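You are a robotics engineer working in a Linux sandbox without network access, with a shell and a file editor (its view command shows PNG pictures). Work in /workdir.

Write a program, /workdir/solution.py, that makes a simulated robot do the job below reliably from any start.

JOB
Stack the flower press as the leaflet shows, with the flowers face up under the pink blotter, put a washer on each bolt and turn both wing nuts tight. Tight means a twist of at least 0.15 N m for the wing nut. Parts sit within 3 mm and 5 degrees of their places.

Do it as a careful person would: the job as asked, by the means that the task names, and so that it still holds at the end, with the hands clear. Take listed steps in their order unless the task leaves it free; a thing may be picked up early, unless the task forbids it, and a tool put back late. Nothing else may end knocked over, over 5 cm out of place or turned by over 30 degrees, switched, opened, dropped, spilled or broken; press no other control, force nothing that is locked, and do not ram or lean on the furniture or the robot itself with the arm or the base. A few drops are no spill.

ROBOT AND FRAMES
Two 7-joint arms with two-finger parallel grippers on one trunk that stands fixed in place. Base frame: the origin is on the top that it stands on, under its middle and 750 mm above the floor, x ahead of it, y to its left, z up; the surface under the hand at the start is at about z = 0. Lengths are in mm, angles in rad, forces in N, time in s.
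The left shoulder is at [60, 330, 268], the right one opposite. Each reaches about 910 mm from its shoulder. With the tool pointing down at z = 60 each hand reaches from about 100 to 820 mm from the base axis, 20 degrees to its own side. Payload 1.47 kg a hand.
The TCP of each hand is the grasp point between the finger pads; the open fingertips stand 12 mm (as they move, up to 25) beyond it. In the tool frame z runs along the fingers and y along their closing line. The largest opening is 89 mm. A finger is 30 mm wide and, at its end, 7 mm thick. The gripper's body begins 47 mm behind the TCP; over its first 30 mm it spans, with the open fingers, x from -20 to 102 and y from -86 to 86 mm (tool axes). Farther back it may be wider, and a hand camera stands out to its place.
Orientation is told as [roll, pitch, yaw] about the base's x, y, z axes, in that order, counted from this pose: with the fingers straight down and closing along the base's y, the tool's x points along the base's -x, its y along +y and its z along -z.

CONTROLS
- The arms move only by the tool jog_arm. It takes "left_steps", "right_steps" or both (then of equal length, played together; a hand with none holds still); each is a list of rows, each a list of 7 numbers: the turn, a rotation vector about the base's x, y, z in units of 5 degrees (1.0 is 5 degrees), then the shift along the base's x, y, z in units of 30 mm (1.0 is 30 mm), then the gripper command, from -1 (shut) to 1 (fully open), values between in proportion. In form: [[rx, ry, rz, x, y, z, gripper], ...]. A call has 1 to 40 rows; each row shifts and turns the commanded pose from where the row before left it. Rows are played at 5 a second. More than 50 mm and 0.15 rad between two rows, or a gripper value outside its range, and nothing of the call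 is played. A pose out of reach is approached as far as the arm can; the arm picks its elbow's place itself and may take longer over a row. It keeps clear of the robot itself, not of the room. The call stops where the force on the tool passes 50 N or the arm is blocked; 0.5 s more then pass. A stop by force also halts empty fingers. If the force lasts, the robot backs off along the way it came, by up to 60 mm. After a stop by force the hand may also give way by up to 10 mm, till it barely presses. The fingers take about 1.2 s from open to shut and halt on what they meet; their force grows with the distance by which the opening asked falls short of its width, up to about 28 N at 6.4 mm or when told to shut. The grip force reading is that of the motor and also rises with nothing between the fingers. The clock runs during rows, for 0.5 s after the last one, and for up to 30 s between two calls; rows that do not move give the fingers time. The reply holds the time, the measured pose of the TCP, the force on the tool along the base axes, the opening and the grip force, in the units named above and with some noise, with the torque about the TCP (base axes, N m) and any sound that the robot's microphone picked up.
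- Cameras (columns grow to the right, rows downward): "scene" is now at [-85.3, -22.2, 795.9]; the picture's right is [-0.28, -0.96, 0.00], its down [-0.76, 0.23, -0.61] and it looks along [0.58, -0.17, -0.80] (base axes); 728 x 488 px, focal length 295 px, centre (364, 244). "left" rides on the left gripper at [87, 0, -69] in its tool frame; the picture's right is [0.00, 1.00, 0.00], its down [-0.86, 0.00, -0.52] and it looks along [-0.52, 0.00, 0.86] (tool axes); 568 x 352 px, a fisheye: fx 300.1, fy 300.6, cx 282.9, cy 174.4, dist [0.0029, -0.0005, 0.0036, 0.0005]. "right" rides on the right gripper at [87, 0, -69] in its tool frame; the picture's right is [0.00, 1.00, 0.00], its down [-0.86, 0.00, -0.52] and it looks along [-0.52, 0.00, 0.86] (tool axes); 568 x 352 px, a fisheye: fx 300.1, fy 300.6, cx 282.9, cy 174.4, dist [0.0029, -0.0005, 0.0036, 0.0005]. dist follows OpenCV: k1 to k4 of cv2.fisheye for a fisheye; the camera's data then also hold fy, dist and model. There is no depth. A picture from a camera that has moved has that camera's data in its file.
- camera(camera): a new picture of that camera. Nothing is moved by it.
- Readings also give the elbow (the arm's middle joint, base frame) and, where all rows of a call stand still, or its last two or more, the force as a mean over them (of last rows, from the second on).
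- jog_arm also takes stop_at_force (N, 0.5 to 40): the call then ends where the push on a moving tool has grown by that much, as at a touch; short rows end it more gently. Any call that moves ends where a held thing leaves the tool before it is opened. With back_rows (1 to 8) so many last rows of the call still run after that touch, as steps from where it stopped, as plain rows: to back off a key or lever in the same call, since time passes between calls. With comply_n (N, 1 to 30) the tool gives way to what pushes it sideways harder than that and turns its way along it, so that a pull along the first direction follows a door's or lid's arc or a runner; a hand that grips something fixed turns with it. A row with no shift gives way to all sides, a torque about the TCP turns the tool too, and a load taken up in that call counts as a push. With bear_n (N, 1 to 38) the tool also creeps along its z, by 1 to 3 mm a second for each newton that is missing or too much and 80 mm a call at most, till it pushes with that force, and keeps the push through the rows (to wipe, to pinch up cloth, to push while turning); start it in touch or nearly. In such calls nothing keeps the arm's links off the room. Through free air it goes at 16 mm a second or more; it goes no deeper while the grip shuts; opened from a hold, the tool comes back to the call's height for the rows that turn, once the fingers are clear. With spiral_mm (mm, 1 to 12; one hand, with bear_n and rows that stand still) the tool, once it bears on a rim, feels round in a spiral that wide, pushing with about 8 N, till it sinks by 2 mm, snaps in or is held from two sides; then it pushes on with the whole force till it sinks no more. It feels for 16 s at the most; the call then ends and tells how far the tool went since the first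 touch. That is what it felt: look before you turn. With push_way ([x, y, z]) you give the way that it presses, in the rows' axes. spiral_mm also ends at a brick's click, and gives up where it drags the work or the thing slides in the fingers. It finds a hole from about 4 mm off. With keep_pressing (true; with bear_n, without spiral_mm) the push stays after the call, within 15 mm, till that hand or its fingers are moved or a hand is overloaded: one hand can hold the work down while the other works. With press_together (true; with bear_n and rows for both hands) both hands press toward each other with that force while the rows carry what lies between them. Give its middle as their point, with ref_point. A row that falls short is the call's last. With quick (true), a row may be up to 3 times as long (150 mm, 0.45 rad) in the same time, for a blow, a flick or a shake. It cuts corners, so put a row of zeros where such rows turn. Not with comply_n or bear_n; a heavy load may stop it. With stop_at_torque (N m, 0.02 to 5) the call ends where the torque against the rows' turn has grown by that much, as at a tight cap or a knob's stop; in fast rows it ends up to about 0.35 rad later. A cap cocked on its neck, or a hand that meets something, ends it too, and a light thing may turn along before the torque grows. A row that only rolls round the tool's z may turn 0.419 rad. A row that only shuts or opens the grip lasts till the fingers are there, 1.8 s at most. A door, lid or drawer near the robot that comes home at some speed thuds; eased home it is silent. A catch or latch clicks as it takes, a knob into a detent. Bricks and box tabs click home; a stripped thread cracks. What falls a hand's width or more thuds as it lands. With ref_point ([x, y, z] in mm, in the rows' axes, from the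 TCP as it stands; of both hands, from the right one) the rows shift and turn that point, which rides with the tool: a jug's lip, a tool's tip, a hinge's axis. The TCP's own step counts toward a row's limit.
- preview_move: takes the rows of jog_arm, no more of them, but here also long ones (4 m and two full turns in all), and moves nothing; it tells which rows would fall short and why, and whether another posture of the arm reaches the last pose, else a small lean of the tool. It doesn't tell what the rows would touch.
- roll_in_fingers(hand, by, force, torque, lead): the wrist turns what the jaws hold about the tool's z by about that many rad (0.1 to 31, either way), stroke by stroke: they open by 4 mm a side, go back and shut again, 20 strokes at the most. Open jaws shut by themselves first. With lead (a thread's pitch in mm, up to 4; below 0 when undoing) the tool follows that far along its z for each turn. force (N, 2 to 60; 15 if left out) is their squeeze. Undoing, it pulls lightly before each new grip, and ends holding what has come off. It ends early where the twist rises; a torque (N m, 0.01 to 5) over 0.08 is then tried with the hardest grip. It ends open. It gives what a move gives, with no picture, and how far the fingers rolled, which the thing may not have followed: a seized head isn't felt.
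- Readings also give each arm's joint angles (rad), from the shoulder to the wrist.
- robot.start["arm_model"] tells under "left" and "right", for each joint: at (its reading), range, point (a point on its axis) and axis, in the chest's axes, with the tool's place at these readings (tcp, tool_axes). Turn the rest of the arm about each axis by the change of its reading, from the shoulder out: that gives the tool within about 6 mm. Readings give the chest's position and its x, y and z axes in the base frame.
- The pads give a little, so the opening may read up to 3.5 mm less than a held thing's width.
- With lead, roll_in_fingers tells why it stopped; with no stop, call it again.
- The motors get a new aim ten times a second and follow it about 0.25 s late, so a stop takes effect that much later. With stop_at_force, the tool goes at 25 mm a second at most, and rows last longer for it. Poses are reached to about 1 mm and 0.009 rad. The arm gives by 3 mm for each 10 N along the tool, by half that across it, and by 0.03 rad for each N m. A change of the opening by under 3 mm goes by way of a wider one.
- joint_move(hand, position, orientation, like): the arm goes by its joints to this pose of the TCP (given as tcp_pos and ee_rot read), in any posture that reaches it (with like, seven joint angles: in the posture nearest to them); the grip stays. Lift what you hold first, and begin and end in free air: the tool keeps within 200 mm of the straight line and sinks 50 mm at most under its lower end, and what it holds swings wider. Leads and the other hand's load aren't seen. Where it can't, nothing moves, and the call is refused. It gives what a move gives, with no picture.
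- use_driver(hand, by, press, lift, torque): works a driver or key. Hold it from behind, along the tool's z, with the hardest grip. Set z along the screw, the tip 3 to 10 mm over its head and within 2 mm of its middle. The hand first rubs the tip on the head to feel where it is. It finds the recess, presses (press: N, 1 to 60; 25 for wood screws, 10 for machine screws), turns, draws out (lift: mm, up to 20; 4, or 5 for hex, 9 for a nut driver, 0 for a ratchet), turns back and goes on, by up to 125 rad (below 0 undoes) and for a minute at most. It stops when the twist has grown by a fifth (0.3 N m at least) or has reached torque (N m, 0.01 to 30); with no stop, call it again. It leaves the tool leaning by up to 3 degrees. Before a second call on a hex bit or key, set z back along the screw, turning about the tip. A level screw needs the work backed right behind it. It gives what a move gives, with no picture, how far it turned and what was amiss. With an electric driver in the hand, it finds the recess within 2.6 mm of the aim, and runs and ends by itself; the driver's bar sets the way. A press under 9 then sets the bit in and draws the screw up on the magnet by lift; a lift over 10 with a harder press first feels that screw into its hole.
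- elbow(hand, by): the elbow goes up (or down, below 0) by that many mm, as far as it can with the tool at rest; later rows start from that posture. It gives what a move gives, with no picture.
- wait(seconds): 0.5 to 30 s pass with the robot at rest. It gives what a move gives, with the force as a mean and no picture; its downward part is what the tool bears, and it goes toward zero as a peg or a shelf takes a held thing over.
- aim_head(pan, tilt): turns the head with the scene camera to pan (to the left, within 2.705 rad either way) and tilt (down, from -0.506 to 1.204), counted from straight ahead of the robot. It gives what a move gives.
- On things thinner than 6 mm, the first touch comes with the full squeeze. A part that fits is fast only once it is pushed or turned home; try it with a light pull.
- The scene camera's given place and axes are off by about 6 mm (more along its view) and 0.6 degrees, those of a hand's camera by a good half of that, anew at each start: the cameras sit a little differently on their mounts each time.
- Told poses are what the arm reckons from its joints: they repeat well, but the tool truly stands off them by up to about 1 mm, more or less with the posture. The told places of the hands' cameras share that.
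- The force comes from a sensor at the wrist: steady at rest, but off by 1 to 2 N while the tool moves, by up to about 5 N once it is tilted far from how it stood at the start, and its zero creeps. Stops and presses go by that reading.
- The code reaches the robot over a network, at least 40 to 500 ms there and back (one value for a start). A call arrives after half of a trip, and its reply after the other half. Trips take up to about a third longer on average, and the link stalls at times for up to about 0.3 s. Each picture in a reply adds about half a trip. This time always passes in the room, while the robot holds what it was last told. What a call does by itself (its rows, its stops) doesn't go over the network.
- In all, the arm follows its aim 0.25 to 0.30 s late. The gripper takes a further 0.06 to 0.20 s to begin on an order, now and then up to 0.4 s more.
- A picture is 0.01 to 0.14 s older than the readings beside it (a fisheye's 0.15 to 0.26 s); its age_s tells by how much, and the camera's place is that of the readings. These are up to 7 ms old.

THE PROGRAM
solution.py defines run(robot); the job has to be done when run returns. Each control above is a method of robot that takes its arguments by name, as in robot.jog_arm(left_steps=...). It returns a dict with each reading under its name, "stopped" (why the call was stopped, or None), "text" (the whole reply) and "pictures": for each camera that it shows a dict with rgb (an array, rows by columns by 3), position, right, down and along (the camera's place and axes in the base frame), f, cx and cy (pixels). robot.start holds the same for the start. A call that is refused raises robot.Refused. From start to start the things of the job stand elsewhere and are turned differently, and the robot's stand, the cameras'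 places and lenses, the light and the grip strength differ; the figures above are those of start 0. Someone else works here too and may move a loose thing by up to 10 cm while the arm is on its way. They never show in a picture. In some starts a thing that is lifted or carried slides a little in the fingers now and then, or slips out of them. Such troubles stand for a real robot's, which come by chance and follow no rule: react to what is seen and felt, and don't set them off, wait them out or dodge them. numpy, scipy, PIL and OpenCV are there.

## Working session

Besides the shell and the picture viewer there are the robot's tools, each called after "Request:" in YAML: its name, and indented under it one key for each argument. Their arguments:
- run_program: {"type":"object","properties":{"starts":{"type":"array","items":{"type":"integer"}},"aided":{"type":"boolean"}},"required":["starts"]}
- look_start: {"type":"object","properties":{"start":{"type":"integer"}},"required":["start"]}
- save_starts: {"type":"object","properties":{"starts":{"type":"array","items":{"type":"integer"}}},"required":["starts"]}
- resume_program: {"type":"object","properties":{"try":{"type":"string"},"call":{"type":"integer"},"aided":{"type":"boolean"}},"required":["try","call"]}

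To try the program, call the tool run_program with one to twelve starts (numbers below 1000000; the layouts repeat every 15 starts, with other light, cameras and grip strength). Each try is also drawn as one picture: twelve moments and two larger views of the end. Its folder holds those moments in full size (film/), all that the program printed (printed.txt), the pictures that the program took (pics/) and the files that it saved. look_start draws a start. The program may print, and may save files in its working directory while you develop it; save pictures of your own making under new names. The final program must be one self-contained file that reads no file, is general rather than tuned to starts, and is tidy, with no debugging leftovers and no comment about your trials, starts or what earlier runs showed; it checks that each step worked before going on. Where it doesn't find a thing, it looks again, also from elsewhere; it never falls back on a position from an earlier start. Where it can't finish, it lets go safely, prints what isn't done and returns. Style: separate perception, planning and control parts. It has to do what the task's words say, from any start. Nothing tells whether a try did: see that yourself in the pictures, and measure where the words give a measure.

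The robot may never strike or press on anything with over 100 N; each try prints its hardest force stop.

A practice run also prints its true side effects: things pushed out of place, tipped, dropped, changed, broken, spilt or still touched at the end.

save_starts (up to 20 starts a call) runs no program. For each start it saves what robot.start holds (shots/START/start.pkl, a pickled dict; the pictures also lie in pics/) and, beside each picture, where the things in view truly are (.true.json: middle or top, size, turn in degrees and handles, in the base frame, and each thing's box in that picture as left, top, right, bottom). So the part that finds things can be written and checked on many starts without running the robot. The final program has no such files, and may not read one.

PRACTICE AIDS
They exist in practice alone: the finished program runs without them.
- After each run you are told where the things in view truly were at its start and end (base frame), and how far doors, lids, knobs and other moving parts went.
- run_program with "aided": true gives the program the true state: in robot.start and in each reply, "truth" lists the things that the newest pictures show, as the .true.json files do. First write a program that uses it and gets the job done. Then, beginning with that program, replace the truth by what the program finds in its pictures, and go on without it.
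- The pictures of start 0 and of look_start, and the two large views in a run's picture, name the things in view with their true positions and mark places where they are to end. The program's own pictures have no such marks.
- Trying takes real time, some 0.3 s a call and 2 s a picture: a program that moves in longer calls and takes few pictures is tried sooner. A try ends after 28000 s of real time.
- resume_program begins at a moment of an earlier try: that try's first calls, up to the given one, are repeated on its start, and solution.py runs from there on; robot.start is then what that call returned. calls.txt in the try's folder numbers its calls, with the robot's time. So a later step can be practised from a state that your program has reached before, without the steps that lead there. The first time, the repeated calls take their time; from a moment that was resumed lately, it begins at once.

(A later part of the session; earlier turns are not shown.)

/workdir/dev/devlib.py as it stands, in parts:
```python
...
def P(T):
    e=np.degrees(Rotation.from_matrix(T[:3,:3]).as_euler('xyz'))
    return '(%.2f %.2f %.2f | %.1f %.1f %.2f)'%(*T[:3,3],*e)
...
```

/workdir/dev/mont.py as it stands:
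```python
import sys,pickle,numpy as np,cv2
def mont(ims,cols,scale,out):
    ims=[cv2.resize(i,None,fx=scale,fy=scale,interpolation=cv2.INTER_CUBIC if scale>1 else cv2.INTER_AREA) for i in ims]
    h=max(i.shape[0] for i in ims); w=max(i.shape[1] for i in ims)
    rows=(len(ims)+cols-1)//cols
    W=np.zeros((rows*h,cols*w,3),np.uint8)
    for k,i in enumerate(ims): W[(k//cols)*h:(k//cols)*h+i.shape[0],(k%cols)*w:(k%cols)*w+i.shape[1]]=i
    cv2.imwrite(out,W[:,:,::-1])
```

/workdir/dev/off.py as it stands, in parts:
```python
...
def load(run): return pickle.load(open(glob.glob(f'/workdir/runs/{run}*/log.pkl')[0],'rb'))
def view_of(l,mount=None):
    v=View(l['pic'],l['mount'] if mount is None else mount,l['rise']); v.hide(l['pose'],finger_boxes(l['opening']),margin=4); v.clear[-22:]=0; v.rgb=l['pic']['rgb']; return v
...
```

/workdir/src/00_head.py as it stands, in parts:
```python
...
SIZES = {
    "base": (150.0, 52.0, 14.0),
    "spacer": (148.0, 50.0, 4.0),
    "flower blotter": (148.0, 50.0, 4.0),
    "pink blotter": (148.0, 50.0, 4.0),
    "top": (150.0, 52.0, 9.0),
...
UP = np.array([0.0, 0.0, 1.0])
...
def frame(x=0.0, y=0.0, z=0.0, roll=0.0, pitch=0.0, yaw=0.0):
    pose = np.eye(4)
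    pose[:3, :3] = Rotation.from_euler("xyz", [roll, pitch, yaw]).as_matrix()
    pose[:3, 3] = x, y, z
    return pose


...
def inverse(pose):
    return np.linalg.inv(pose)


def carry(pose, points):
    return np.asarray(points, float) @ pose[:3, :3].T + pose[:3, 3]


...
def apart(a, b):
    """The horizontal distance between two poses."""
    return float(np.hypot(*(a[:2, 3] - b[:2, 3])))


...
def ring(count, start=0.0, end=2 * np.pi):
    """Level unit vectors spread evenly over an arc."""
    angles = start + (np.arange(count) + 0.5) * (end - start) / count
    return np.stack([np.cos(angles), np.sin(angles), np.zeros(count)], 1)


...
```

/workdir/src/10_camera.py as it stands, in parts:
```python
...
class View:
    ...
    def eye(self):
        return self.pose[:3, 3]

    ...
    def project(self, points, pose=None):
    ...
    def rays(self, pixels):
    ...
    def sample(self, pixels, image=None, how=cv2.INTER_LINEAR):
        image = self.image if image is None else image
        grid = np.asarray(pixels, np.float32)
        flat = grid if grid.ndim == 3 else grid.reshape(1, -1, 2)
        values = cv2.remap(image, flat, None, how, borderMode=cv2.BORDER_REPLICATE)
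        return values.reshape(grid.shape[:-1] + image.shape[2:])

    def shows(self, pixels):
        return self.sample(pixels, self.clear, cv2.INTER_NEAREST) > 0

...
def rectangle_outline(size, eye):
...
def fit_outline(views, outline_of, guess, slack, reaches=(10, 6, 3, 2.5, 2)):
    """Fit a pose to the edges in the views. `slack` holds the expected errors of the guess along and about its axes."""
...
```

View /workdir/pics/m0.png

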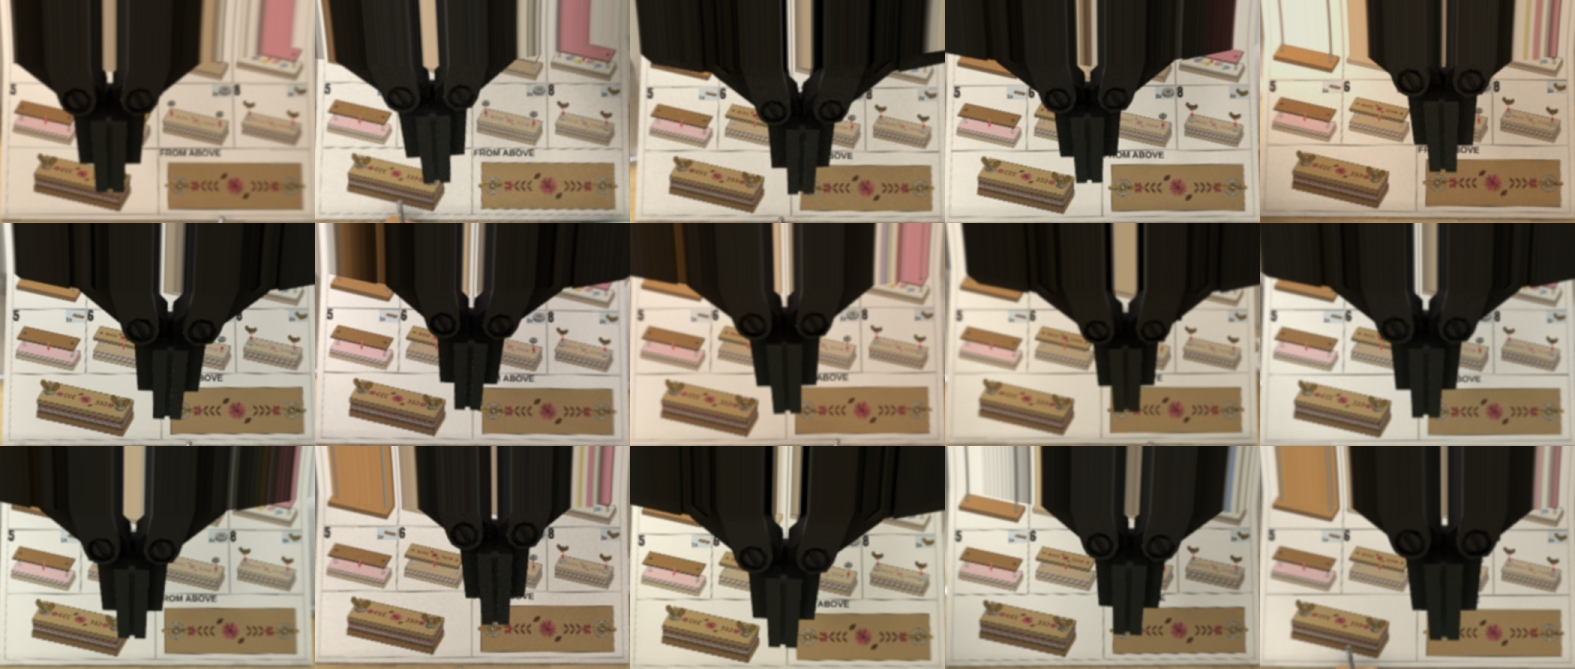

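```bash
cd /workdir && cat > dev/data.py <<'E'
exec(open('/workdir/dev/off.py').read())
NAMES={'flower press base':'base','corrugated spacer':'spacer','flower blotter':'flower blotter','plain blotter':'pink blotter','flower press top':'top','thick washer':'washer','wing nut':'nut','pressing board':'mat','press leaflet':'leaflet'}
def truth_of(items):
    out=[]
    for t in items:
        k=NAMES.get(t['name'])
        if not k: continue
        p=frame(t['centre'][0],t['centre'][1],t['foot_top_z'][0],yaw=np.radians(t['yaw']))
        if not any(k==k2 and apart(p,p2)<3 for k2,p2,_ in out): out.append((k,p,t.get('tilt',0)))
    return out
def surveys():
    for r in sorted(glob.glob('/workdir/runs/01[14]_start*'),key=lambda r:int(r.split('start')[1])%15):
        L=pickle.load(open(r+'/log.pkl','rb'))
        if r.endswith('t18'): L=L[:2]+L[2:4]
        yield r.split('/')[-1],L[:4],truth_of([t for l in L[:4] for t in l['truth']])
E
cat > dev/t5.py <<'E'
exec(open('/workdir/dev/data.py').read())
import collections
S=collections.defaultdict(list)
def tone(c): c=np.log(c+4); return np.stack([c[...,0]-c[...,1],c[...,1]-c[...,2],c.mean(-1)],-1)
for name,L,T in surveys():
    for l in L:
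        v=view_of(l); t=tone(v.image); g=(t[...,0]<-.15)&(t[...,1]>0)&(v.clear>0)
        if g.sum()<500: continue
        m=np.median(t[g],0); S['MAT'].append(m)
        for k,p,_ in T:
            if k in('mat',): continue
            if k=='leaflet': pts=carry(p@frame(yaw=-np.pi/2)@frame(96,0,0,pitch=np.radians(-27)),[[0,y,z] for y in range(-200,200,10) for z in (2,5,8,11)])
            elif k=='washer': pts=carry(p,ring(16)*6+4*UP)
            elif k=='nut': pts=carry(p,[[x,0,8] for x in(-12,-9,-5,5,9,12)]); S['table'].append(np.median(tone(v.sample(v.project(np.array([[615.,y,0] for y in v.eye[1]+np.arange(-200,200,10.)])))),0)-m)
            else: pts=carry(p,[[x,y,SIZES[k][2]] for x in range(-50,51,4) for y in range(-16,17,4)])
            px=v.project(pts)
            if v.shows(px).mean()<.9: continue
            c=tone(v.sample(px)); d=np.linalg.norm((c-np.median(c,0))[:,:2],axis=1)
            S[k].append(np.r_[np.median(c,0)-m,np.percentile(d,93)])
np.set_printoptions(precision=2,suppress=True,linewidth=200)
for k,a in S.items():
    a=np.array(a); print('%-15s'%k,len(a),'min',a.min(0),'p5',np.percentile(a,5,0),'med',np.median(a,0),'p95',np.percentile(a,95,0),'max',a.max(0))
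E
python dev/t5.py
```

```text
MAT             60 min [-0.33  0.11  4.14] p5 [-0.32  0.11  4.61] med [-0.29  0.14  4.84] p95 [-0.22  0.17  5.02] max [-0.21  0.18  5.06]
base            43 min [ 0.51  0.18 -0.47  0.02] p5 [ 0.52  0.2  -0.31  0.03] med [0.54 0.28 0.03 0.06] p95 [0.59 0.31 0.16 0.15] max [0.62 0.34 0.23 0.33]
spacer          77 min [ 0.49  0.23 -0.37  0.02] p5 [ 0.5   0.24 -0.09  0.02] med [0.53 0.24 0.05 0.02] p95 [0.55 0.26 0.1  0.04] max [0.56 0.28 0.12 0.27]
top             45 min [ 0.39  0.15 -0.14  0.21] p5 [ 0.42  0.15 -0.08  0.22] med [0.45 0.17 0.28 0.27] p95 [0.47 0.21 0.37 0.33] max [0.47 0.21 0.39 0.34]
washer          115 min [ 0.04 -0.15 -0.44  0.01] p5 [ 0.13 -0.13 -0.35  0.02] med [ 0.27 -0.07  0.16  0.15] p95 [0.31 0.01 0.73 0.32] max [0.34 0.03 0.82 0.36]
table           120 min [ 0.39  0.16 -0.03] p5 [0.41 0.16 0.07] med [0.44 0.18 0.24] p95 [0.45 0.2  0.34] max [0.47 0.21 0.36]
nut             98 min [ 0.02  0.01 -1.04  0.06] p5 [ 0.06  0.04 -0.76  0.14] med [ 0.44  0.47 -0.44  0.33] p95 [ 0.63  0.92 -0.04  0.64] max [0.68 1.02 0.06 0.77]
flower blotter  32 min [ 0.24 -0.07  0.02  0.49] p5 [ 0.28 -0.07  0.04  0.5 ] med [ 0.33 -0.06  0.42  0.59] p95 [ 0.34 -0.02  0.52  0.66] max [ 0.35 -0.02  0.53  0.68]
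pink blotter    46 min [ 0.52 -0.18 -0.    0.01] p5 [ 0.56 -0.17  0.05  0.01] med [ 0.6  -0.17  0.3   0.01] p95 [ 0.63 -0.15  0.35  0.04] max [ 0.64 -0.15  0.37  0.05]
```

```bash
cd /workdir && cat > dev/t6.py <<'E'
exec(open('/workdir/dev/data.py').read())
L=load('008'); L7=load('007_start0')
mat=frame(450,26,0,yaw=np.radians(-1))
vs=[view_of(l) for l in L[:7]]
f=fit_outline(vs,lambda e:rectangle_outline((250,570,8),e),mat,[3,3,1e-3,1e-5,1e-5,.02]); print(P(f.pose),f.support); mat=f.pose
def ortho(v,z,xr,yr,s=5):
    Y,X=np.meshgrid(np.arange(yr[1],yr[0],-1/s),np.arange(xr[1],xr[0],-1/s)); px=v.project(carry(mat,np.stack([X,Y,X*0+z],-1)))
    im=v.sample(px).clip(0,255).astype(np.uint8)
    for g in range(int(np.ceil(xr[0]/10))*10+10,xr[1],10): im[int((xr[1]-g)*s),::5]=(0,0,255) if g%50 else (255,0,0)
    for g in range(int(np.ceil(yr[0]/10))*10+10,yr[1],10): im[::5,int((yr[1]-g)*s)]=(0,0,255) if g%50 else (255,0,0)
    return im
mont([ortho(vs[0],16,(-30,100),(130,270),3),ortho(vs[1],16,(-30,100),(130,270),3),ortho(vs[4],15,(40,100),(20,80),7)],3,1,'/workdir/pics/m0.png')
def tri(obs):
    A=0;b=0
    for v,uv in obs:
        d=v.rays(np.array(uv,float));Mx=np.eye(3)-np.outer(d,d);A=A+Mx;b=b+Mx@v.eye
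    return carry(inverse(mat),np.linalg.solve(A,b))
E
python dev/t6.py
```

```text
(450.75 25.53 -0.00 | -0.0 0.0 -0.62) 0.9239130434782609
```

View /workdir/pics/m0.png

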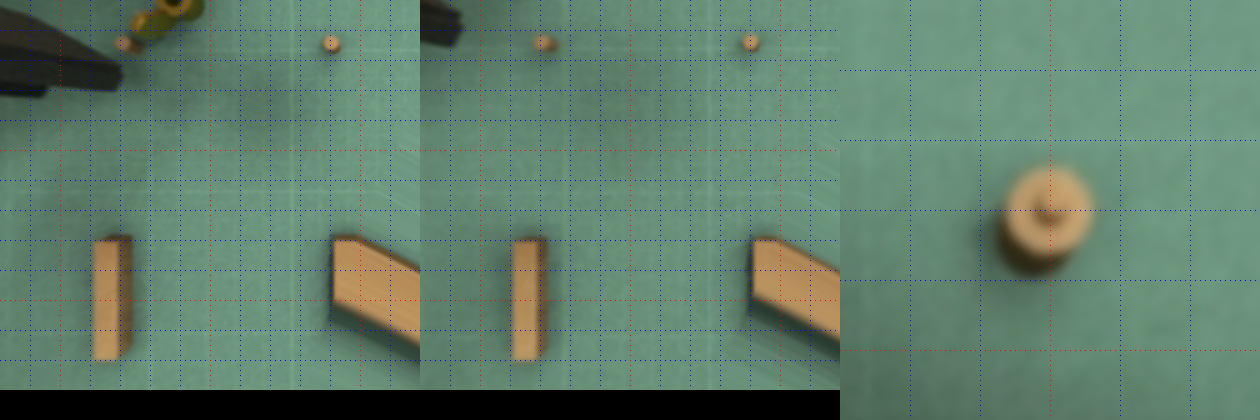

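```bash
cd /workdir && ls -la . src dev && cat src/00_head.py src/10_camera.py
```

```text
.:
total 60
drwxr-xr-x  8 agent agent  4096 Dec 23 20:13 .
drwxr-xr-x 22 root  root   4096 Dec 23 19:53 ..
drwxr-xr-x  2 agent agent  4096 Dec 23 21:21 dev
drwxr-xr-x  2 agent agent  4096 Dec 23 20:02 pics
drwxr-xr-x 31 agent agent  4096 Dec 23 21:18 runs
drwxr-xr-x 17 agent agent  4096 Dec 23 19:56 shots
-rw-r--r--  1 agent agent 26450 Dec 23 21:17 solution.py
drwxr-xr-x  2 agent agent  4096 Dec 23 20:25 src
drwxr-xr-x  3 agent agent  4096 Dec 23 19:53 start0

dev:
total 124
drwxr-xr-x 2 agent agent 4096 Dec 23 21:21 .
drwxr-xr-x 8 agent agent 4096 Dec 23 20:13 ..
-rw-r--r-- 1 agent agent 2072 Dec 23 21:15 arm.py
-rw-r--r-- 1 agent agent 1365 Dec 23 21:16 arm2.py
-rw-r--r-- 1 agent agent  777 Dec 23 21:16 arm3.py
-rw-r--r-- 1 agent agent 1607 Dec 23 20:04 ba1.py
-rw-r--r-- 1 agent agent 1633 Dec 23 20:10 ba1b.py
-rw-r--r-- 1 agent agent  947 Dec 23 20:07 ba2.py
-rw-r--r-- 1 agent agent 1688 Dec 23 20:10 carve.py
-rw-r--r-- 1 agent agent  896 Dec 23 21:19 data.py
-rw-r--r-- 1 agent agent 1446 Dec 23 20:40 devlib.py
-rw-r--r-- 1 agent agent  913 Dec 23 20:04 e3.py
-rw-r--r-- 1 agent agent 4846 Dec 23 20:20 e4.py
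-rw-r--r-- 1 agent agent 3199 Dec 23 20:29 e5.py
-rw-r--r-- 1 agent agent 1884 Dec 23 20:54 e6.py
-rw-r--r-- 1 agent agent 1213 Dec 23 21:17 e7.py
-rw-r--r-- 1 agent agent 1262 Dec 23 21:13 e8.py
-rw-r--r-- 1 agent agent 1192 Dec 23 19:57 explore1.py
-rw-r--r-- 1 agent agent 2035 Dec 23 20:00 explore2.py
-rw-r--r-- 1 agent agent 2807 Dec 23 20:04 geo.py
-rw-r--r-- 1 agent agent  465 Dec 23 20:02 mont.py
-rw-r--r-- 1 agent agent 1467 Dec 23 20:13 off.py
-rw-r--r-- 1 agent agent 1319 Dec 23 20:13 t1.py
-rw-r--r-- 1 agent agent 1682 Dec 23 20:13 t2.py
-rw-r--r-- 1 agent agent  605 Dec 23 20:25 t3.py
-rw-r--r-- 1 agent agent  751 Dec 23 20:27 t4.py
-rw-r--r-- 1 agent agent 1439 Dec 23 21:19 t5.py
-rw-r--r-- 1 agent agent 1058 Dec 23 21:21 t6.py
-rw-r--r-- 1 agent agent  316 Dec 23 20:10 x004.pkl
-rw-r--r-- 1 agent agent 1840 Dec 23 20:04 xlib.py

src:
total 44
drwxr-xr-x 2 agent agent  4096 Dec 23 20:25 .
drwxr-xr-x 8 agent agent  4096 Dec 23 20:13 ..
-rw-r--r-- 1 agent agent  4825 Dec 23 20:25 00_head.py
-rw-r--r-- 1 agent agent 13550 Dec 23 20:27 10_camera.py
-rw-r--r-- 1 agent agent   586 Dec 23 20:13 30_plan.py
-rw-r--r-- 1 agent agent  4830 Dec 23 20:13 40_hand.py
"""Assemble the flower press and tighten its wing nuts.

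Lengths are in mm and angles in rad. The world frame is the robot's base frame with the table at z = 0.
A part's frame has its origin in the middle of its underside, x along its length and z up.
The hand frame has its origin in the TCP, x away from the camera, y along the closing line and z up the fingers.
"""
from dataclasses import dataclass, field

import cv2
import numpy as np
from scipy.optimize import least_squares
from scipy.spatial.transform import Rotation

# ======================================================================================================================
# The kit
# ======================================================================================================================

SIZES = {
    "base": (150.0, 52.0, 14.0),
    "spacer": (148.0, 50.0, 4.0),
    "flower blotter": (148.0, 50.0, 4.0),
    "pink blotter": (148.0, 50.0, 4.0),
    "top": (150.0, 52.0, 9.0),
    "washer": (18.0, 18.0, 4.0),
    "nut": (32.0, 12.4, 17.0),
}
LEAFLET_ORDER = ("spacer", "flower blotter", "pink blotter", "spacer", "top")
BOARDS = ("base", "spacer", "flower blotter", "pink blotter", "top")

BOLT_X, BOLT_RADIUS, BOLT_TIP_RADIUS, BOLT_TOP = 62.0, 3.0, 2.1, 54.0
PLATE_HOLE, WASHER_HOLE, NUT_HOLE = 3.5, 3.3, 3.2
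HUB_RADIUS, HUB_HEIGHT, WING_THICKNESS = 6.1, 8.0, 3.1
WING_OUTLINE = ((5.3, 2.0), (9.0, 3.0), (13.0, 6.5), (15.7, 10.5), (16.0, 13.5), (15.0, 16.0), (13.0, 17.0),
                (11.0, 16.8), (9.5, 15.0), (5.3, 8.0))

MAT_SIZE = (570.0, 250.0, 8.0)
MAT_TOP = MAT_SIZE[2]
PLATE_REST, WASHER_REST = 16.0, 15.0

UP = np.array([0.0, 0.0, 1.0])


class Trouble(Exception):
    """A step did not work; the caller may try it again."""


class GiveUp(Exception):
    """The job cannot be finished."""


# ======================================================================================================================
# Geometry
# ======================================================================================================================

def frame(x=0.0, y=0.0, z=0.0, roll=0.0, pitch=0.0, yaw=0.0):
    pose = np.eye(4)
    pose[:3, :3] = Rotation.from_euler("xyz", [roll, pitch, yaw]).as_matrix()
    pose[:3, 3] = x, y, z
    return pose


def nudge(six):
    """The pose that a shift and a rotation vector give."""
    pose = np.eye(4)
    pose[:3, :3] = cv2.Rodrigues(np.asarray(six[3:6], float))[0]
    pose[:3, 3] = six[:3]
    return pose


def shifted(pose, dx=0.0, dy=0.0, dz=0.0):
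    """The pose moved along the world's axes."""
    return frame(dx, dy, dz) @ pose


def inverse(pose):
    return np.linalg.inv(pose)


def carry(pose, points):
    return np.asarray(points, float) @ pose[:3, :3].T + pose[:3, 3]


def unit(vectors):
    return vectors / (np.linalg.norm(vectors, axis=-1, keepdims=True) + 1e-12)


def yaw_of(pose):
    return float(np.arctan2(pose[1, 0], pose[0, 0]))


def tilt_of(pose):
    return float(np.arccos(np.clip(pose[2, 2], -1, 1)))


def levelled(pose, z=None):
    return frame(pose[0, 3], pose[1, 3], pose[2, 3] if z is None else z, yaw=yaw_of(pose))


def apart(a, b):
    """The horizontal distance between two poses."""
    return float(np.hypot(*(a[:2, 3] - b[:2, 3])))


def wrap(angle, period=2 * np.pi):
    return (angle + period / 2) % period - period / 2


def ring(count, start=0.0, end=2 * np.pi):
    """Level unit vectors spread evenly over an arc."""
    angles = start + (np.arange(count) + 0.5) * (end - start) / count
    return np.stack([np.cos(angles), np.sin(angles), np.zeros(count)], 1)


def box_corners(low, high):
    return np.array([[x, y, z] for x in (low[0], high[0]) for y in (low[1], high[1]) for z in (low[2], high[2])], float)


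def finger_length(opening):
    """How far the fingertips stand beyond the TCP."""
    return float(np.interp(opening, [0, 18, 30, 40, 50, 60, 75, 89], [24.7, 25.1, 24.9, 24.1, 22.9, 21.1, 17.3, 12.2]))


def finger_boxes(opening):
    """Boxes (low, high) in the hand frame that enclose the fingers and their linkages."""
    half, tip = opening / 2, -finger_length(opening)
    sections = ((15, half, half + 7, tip, tip + 18), (15, half, half + 15, tip + 18, tip + 42),
                (18, half + 3, half + 24, tip + 36, tip + 52), (20, half + 3, max(half + 42, 60), tip + 48, 77))
    boxes = []
    for depth, inner, outer, bottom, top in sections:
        boxes.append(((-depth, inner, bottom), (depth, outer, top)))
        boxes.append(((-depth, -outer, bottom), (depth, -inner, top)))
    return boxes


def gripper_boxes(opening):
    """The fingers, the camera with its bracket, the gripper's body and the wrist."""
    return finger_boxes(opening) + [((-104, -25, 47), (0, 25, 110)), ((-40, -55, 47), (40, 55, 160)),
                                    ((-60, -60, 160), (60, 60, 300))]


# ======================================================================================================================
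# Perception: cameras and edge fitting
# ======================================================================================================================

class View:
    """A picture with its camera model. `mount` corrects the told pose of the camera, `rise` its told height."""

    def __init__(self, picture, mount=np.eye(4), rise=0.0):
        self.image = cv2.GaussianBlur(np.asarray(picture["rgb"], np.float32), (0, 0), 0.7)
        self.focal = np.array([picture["f"], picture.get("fy", picture["f"])], float)
        self.centre = np.array([picture["cx"], picture["cy"]], float)
        self.fisheye = np.asarray(picture["dist"], float) if picture.get("model") == "fisheye" else None
        u, _, vt = np.linalg.svd(np.stack([picture["right"], picture["down"], picture["along"]], 1))
        self.told = np.eye(4)
        self.told[:3, :3] = u @ vt
        self.told[:3, 3] = np.asarray(picture["position"], float) + rise * UP
        self.pose = self.told @ mount
        self.clear = np.zeros(self.image.shape[:2], np.uint8)
        self.clear[3:-3, 3:-3] = 1

    @property
    def eye(self):
        return self.pose[:3, 3]

    def _stretch(self, angle):
        return 1 + np.polyval(np.append(self.fisheye[::-1], 0), angle ** 2)

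    def project(self, points, pose=None):
        pose = self.pose if pose is None else pose
        local = (points - pose[:3, 3]) @ pose[:3, :3]
        if self.fisheye is None:
            return local[..., :2] / np.maximum(local[..., 2:], 1e-3) * self.focal + self.centre
        radius = np.hypot(local[..., 0], local[..., 1]) + 1e-9
        angle = np.arctan2(radius, local[..., 2])
        return local[..., :2] * (angle * self._stretch(angle) / radius)[..., None] * self.focal + self.centre

    def rays(self, pixels):
        flat = (np.asarray(pixels, float) - self.centre) / self.focal
        radius = np.linalg.norm(flat, axis=-1, keepdims=True) + 1e-12
        angle = np.arctan(radius)
        if self.fisheye is not None:
            for _ in range(6):
                angle = radius / self._stretch(angle)
        return np.concatenate([flat * np.sin(angle) / radius, np.cos(angle)], -1) @ self.pose[:3, :3].T

    def on_level(self, pixels, z):
        """Where the pixels' rays meet the level z."""
        rays = self.rays(pixels)
        return self.eye + rays * (z - self.eye[2]) / np.minimum(rays[..., 2:], -1e-3)

    def sample(self, pixels, image=None, how=cv2.INTER_LINEAR):
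        image = self.image if image is None else image
        grid = np.asarray(pixels, np.float32)
        flat = grid if grid.ndim == 3 else grid.reshape(1, -1, 2)
        values = cv2.remap(image, flat, None, how, borderMode=cv2.BORDER_REPLICATE)
        return values.reshape(grid.shape[:-1] + image.shape[2:])

    def shows(self, pixels):
        return self.sample(pixels, self.clear, cv2.INTER_NEAREST) > 0

    def hide(self, pose, boxes, margin=2):
        """Mark the pixels that these boxes cover."""
        share = np.linspace(0, 1, 5)[:, None, None, None]
        for low, high in boxes:
            corners = carry(pose, box_corners(low, high))
            points = (corners[:, None] * share + corners[None] * (1 - share)).reshape(-1, 3)
            hull = cv2.convexHull(np.round(self.project(points)).astype(np.int32))
            cv2.fillConvexPoly(self.clear, hull, 0)
            cv2.polylines(self.clear, [hull], True, 0, 2 * margin + 1)


@dataclass
class Outline:
    """Sample points on a part's edges, in the part's frame.

    `plain` points to the side on which the picture is of one colour; the edge is the first step met from there.
    """
    points: np.ndarray
    tangents: np.ndarray
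    plain: np.ndarray
    weights: np.ndarray

    @staticmethod
    def of(points, tangents, plain, weights=1.0):
        points = np.asarray(points, float)
        return Outline(points, np.broadcast_to(tangents, points.shape), np.broadcast_to(plain, points.shape),
                       np.broadcast_to(weights, len(points)))

    def __add__(self, other):
        return Outline(*(np.concatenate([a, b]) for a, b in zip(vars(self).values(), vars(other).values())))

    def only(self, chosen):
        return Outline(*(values[chosen] for values in vars(self).values()))


def face_edges(points, outward, eye):
    """Edges of a level top face. Those above a wall that the camera sees are less sharp and count less."""
    wall_seen = np.sum(unit(eye - points) * outward, 1) > 0.03
    return Outline.of(points, np.cross(UP, outward), -outward, np.where(wall_seen, 0.4, 1.0))


def rectangle_outline(size, eye):
    length, width, height = size
    along, across = np.linspace(-0.47, 0.47, 22) * length, np.linspace(-0.42, 0.42, 10) * width
    points = [(x, side * width / 2, height) for side in (-1, 1) for x in along]
    points += [(side * length / 2, y, height) for side in (-1, 1) for y in across]
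    outward = [(0, side, 0) for side in (-1, 1) for _ in along] + [(side, 0, 0) for side in (-1, 1) for _ in across]
    return face_edges(np.array(points), np.array(outward, float), eye)


def hole_outline(centre, radius, eye):
    return face_edges(centre + ring(16) * radius, -ring(16), eye)


def plate_outline(kind, eye):
    size = SIZES[kind]
    outline = rectangle_outline(size, eye)
    for side in (-1, 1):
        outline += hole_outline(np.array([side * BOLT_X, 0, size[2]]), PLATE_HOLE, eye)
    return outline


def washer_outline(eye):
    top = SIZES["washer"][2] * UP
    return face_edges(top + ring(36) * SIZES["washer"][0] / 2, ring(36), eye) + hole_outline(top, WASHER_HOLE, eye)


def bolt_outline(x, foot, eye):
    """The silhouette of a bolt that stands free from the height `foot` up."""
    axis = np.array([x, 0.0, 0.0])
    away = (axis - eye) * [1, 1, 0]
    distance = np.linalg.norm(away)
    heading = np.arctan2(away[1], away[0])
    arc = ring(9, heading - np.pi / 2, heading + np.pi / 2)
    shoulder, tip = (axis + arc * radius + z * UP for radius, z in
                     ((BOLT_RADIUS, BOLT_TOP - BOLT_RADIUS + BOLT_TIP_RADIUS), (BOLT_TIP_RADIUS, BOLT_TOP)))
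    sight = unit(tip - eye)
    tip_stands_out = np.sum(sight * arc, 1) > -sight[:, 2]
    outline = Outline.of(np.where(tip_stands_out[:, None], tip, shoulder), np.cross(UP, arc), arc + UP)
    if distance > 4 * BOLT_RADIUS:
        heights = np.arange(BOLT_TOP - 2, foot + 1, -2.0)[:, None] * UP
        for side in (-1, 1):
            angle = heading + side * (np.pi / 2 + np.arcsin(BOLT_RADIUS / distance))
            outward = np.array([np.cos(angle), np.sin(angle), 0])
            outline += Outline.of(axis + outward * BOLT_RADIUS + heights, UP, outward)
    return outline


def bolts_outline(foot, eye):
    return bolt_outline(-BOLT_X, foot, eye) + bolt_outline(BOLT_X, foot, eye)


def nut_pieces():
    """The corners of the three convex pieces of a wing nut: its hub and its wings."""
    hub = np.concatenate([ring(24) * HUB_RADIUS + z * UP for z in (0, HUB_HEIGHT)])
    wing = np.array([(x, y, z) for x, z in WING_OUTLINE for y in (-WING_THICKNESS / 2, WING_THICKNESS / 2)])
    return hub, wing, wing * [-1, 1, 1]


NUT_PIECES = nut_pieces()


def nut_outline(eye):
    """The silhouette of a wing nut and the rim of its hole."""
    sight = unit(HUB_HEIGHT * UP - eye)
    right = unit(np.cross(sight, np.eye(3)[np.argmin(np.abs(sight))]))
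    axes = np.stack([right, np.cross(sight, right)], 1)

    def flat(points):
        return ((points - eye) @ axes * np.linalg.norm(eye) / ((points - eye) @ sight)[:, None]).astype(np.float32)

    loops = [piece[cv2.convexHull(flat(piece), returnPoints=False)[:, 0]] for piece in NUT_PIECES]

    def uncovered(outline, covers):
        depths = [[cv2.pointPolygonTest(flat(loop), point.tolist(), True) for point in flat(outline.points)]
                  for loop in covers]
        return outline.only(np.max(depths, 0) < -0.5)

    pieces = []
    for index, loop in enumerate(loops):
        closed = np.concatenate([loop, loop[:1]])
        marks = np.concatenate([[0], np.cumsum(np.linalg.norm(np.diff(flat(closed), axis=0), axis=1))])
        stops = np.arange(0.5, marks[-1], 1.0)
        points = np.stack([np.interp(stops, marks, closed[:, axis]) for axis in range(3)], 1)
        tangents = unit(np.diff(closed, axis=0))[np.searchsorted(marks, stops) - 1]
        outward = unit(np.cross(tangents, sight))
        outward *= np.sign(np.sum(outward * (points - loop.mean(0)), 1, keepdims=True))
        pieces.append(uncovered(Outline.of(points, tangents, outward), loops[:index] + loops[index + 1:]))
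    outline = pieces[0] + pieces[1] + pieces[2]
    if abs(sight[2]) > 0.35:
        rim = ring(20) * NUT_HOLE + (HUB_HEIGHT if sight[2] < 0 else 0) * UP
        hole = Outline.of(rim, np.cross(UP, ring(20)), ring(20), 1.5)
        outline += uncovered(hole, loops[1:]) if sight[2] < 0 else hole
    return outline


EDGE_CHANNELS = np.array([[0.2, 0.2, 0.2], [0.9, -0.9, 0.0], [0.5, 0.5, -1.0]], np.float32)


@dataclass
class Matches:
    """Model points with the places in one view where their edges were found."""
    view: View
    points: np.ndarray
    pixels: np.ndarray
    normals: np.ndarray
    weights: np.ndarray
    visible: float

    def errors(self, pose, camera=None):
        return np.sum((self.view.project(carry(pose, self.points), camera) - self.pixels) * self.normals, 1)


def match_edges(view, outline, pose, reach):
    """Search for each edge across its predicted place, up to `reach` pixels to either side."""
    pixels = view.project(carry(pose, outline.points))
    along = unit(view.project(carry(pose, outline.points + 0.1 * outline.tangents)) - pixels)
    normals = along[:, ::-1] * [-1, 1]
    plain = view.project(carry(pose, outline.points + 0.1 * outline.plain)) - pixels
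    normals *= -np.sign(np.sum(normals * plain, 1, keepdims=True))
    steps = np.arange(-reach - 1, reach + 1.01, 0.25)
    lines = pixels[:, None] + normals[:, None] * steps[None, :, None]
    profile = sum(view.sample(lines + along[:, None] * side, how=cv2.INTER_CUBIC) for side in (-0.8, 0, 0.8)) / 3
    slope = np.linalg.norm((profile[:, 4:] - profile[:, :-4]) @ EDGE_CHANNELS.T, axis=2)
    before, here, after = slope[:, :-4], slope[:, 2:-2], slope[:, 4:]
    peaks = (here >= slope[:, 1:-3]) & (here > slope[:, 3:-1]) & (here > 3.5) & view.shows(lines[:, 4:-4])
    strength = np.where(peaks, here, 0)
    if reach > 3:
        best = np.argmax(strength * np.exp(-0.5 * (steps[4:-4] / reach) ** 2), 1)
    else:
        best = np.argmax(strength >= 0.45 * strength.max(1, keepdims=True), 1)
    at = np.arange(len(best)), best
    bend = np.minimum(before[at] - 2 * here[at] + after[at], -1e-6)
    offsets = steps[4:-4][best] + np.clip(0.25 * (before[at] - after[at]) / bend, -0.25, 0.25)
    visible = view.shows(pixels)
    found = visible & peaks[at]
    return Matches(view, outline.points[found], (pixels + normals * offsets[:, None])[found], normals[found],
                   outline.weights[found], float(outline.weights[visible].sum()))


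@dataclass
class Fit:
    """A fitted pose; `support` is the share of the visible outline that was found, `seen` how much was visible."""
    pose: np.ndarray
    support: float
    seen: float
    matches: list


def softened(errors, scale):
    """Residuals whose squares give the Cauchy loss."""
    return np.sign(errors) * np.sqrt(np.log1p((errors / scale) ** 2))


def fit_outline(views, outline_of, guess, slack, reaches=(10, 6, 3, 2.5, 2)):
    """Fit a pose to the edges in the views. `slack` holds the expected errors of the guess along and about its axes."""
    slack = np.asarray(slack, float)
    pose, change, matches = guess, np.zeros(6), []
    for reach in reaches:
        matches = [match_edges(view, outline_of(carry(inverse(pose), view.eye)), pose, reach) for view in views]
        scale = max(0.4, reach / 5)

        def residuals(trial):
            moved = guess @ nudge(trial * slack)
            return np.concatenate([softened(m.errors(moved), scale) * np.sqrt(m.weights) for m in matches] + [trial])

        change = least_squares(residuals, change, method="lm", max_nfev=200).x
        pose = guess @ nudge(change * slack)
    seen = sum(m.visible for m in matches)
    found = sum(m.weights[np.abs(m.errors(pose)) < 0.9].sum() for m in matches)
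    return Fit(pose, found / max(seen, 1.0), seen, matches)


def calibrate_mount(fits, rest):
    """The correction of a hand camera's told pose that makes several views of one level part agree.

    The part's underside lies at the height `rest`, which fixes the camera's height on the hand.
    """
    middle = np.mean([fit.pose[:2, 3] for fit in fits], 0)
    scale = np.array([10, 10, 10, 0.02, 0.02, 0.02])

    def residuals(trial, softness):
        mount, pose = nudge(trial[:6] * scale), frame(trial[6], trial[7], rest, yaw=trial[8])
        rows = [softened(m.errors(pose, m.view.told @ mount), softness) * np.sqrt(m.weights)
                for fit in fits for m in fit.matches]
        return np.concatenate(rows + [trial[:6]])

    solution = np.concatenate([np.zeros(6), middle, [yaw_of(fits[0].pose)]])
    for softness in (20.0, 3.0, 0.8):
        solution = least_squares(residuals, solution, args=(softness,), method="lm").x
    miss = np.median(np.abs(residuals(solution, 100.0)[:-6])) * 100.0
    return nudge(solution[:6] * scale), frame(solution[6], solution[7], rest, yaw=solution[8]), miss
```

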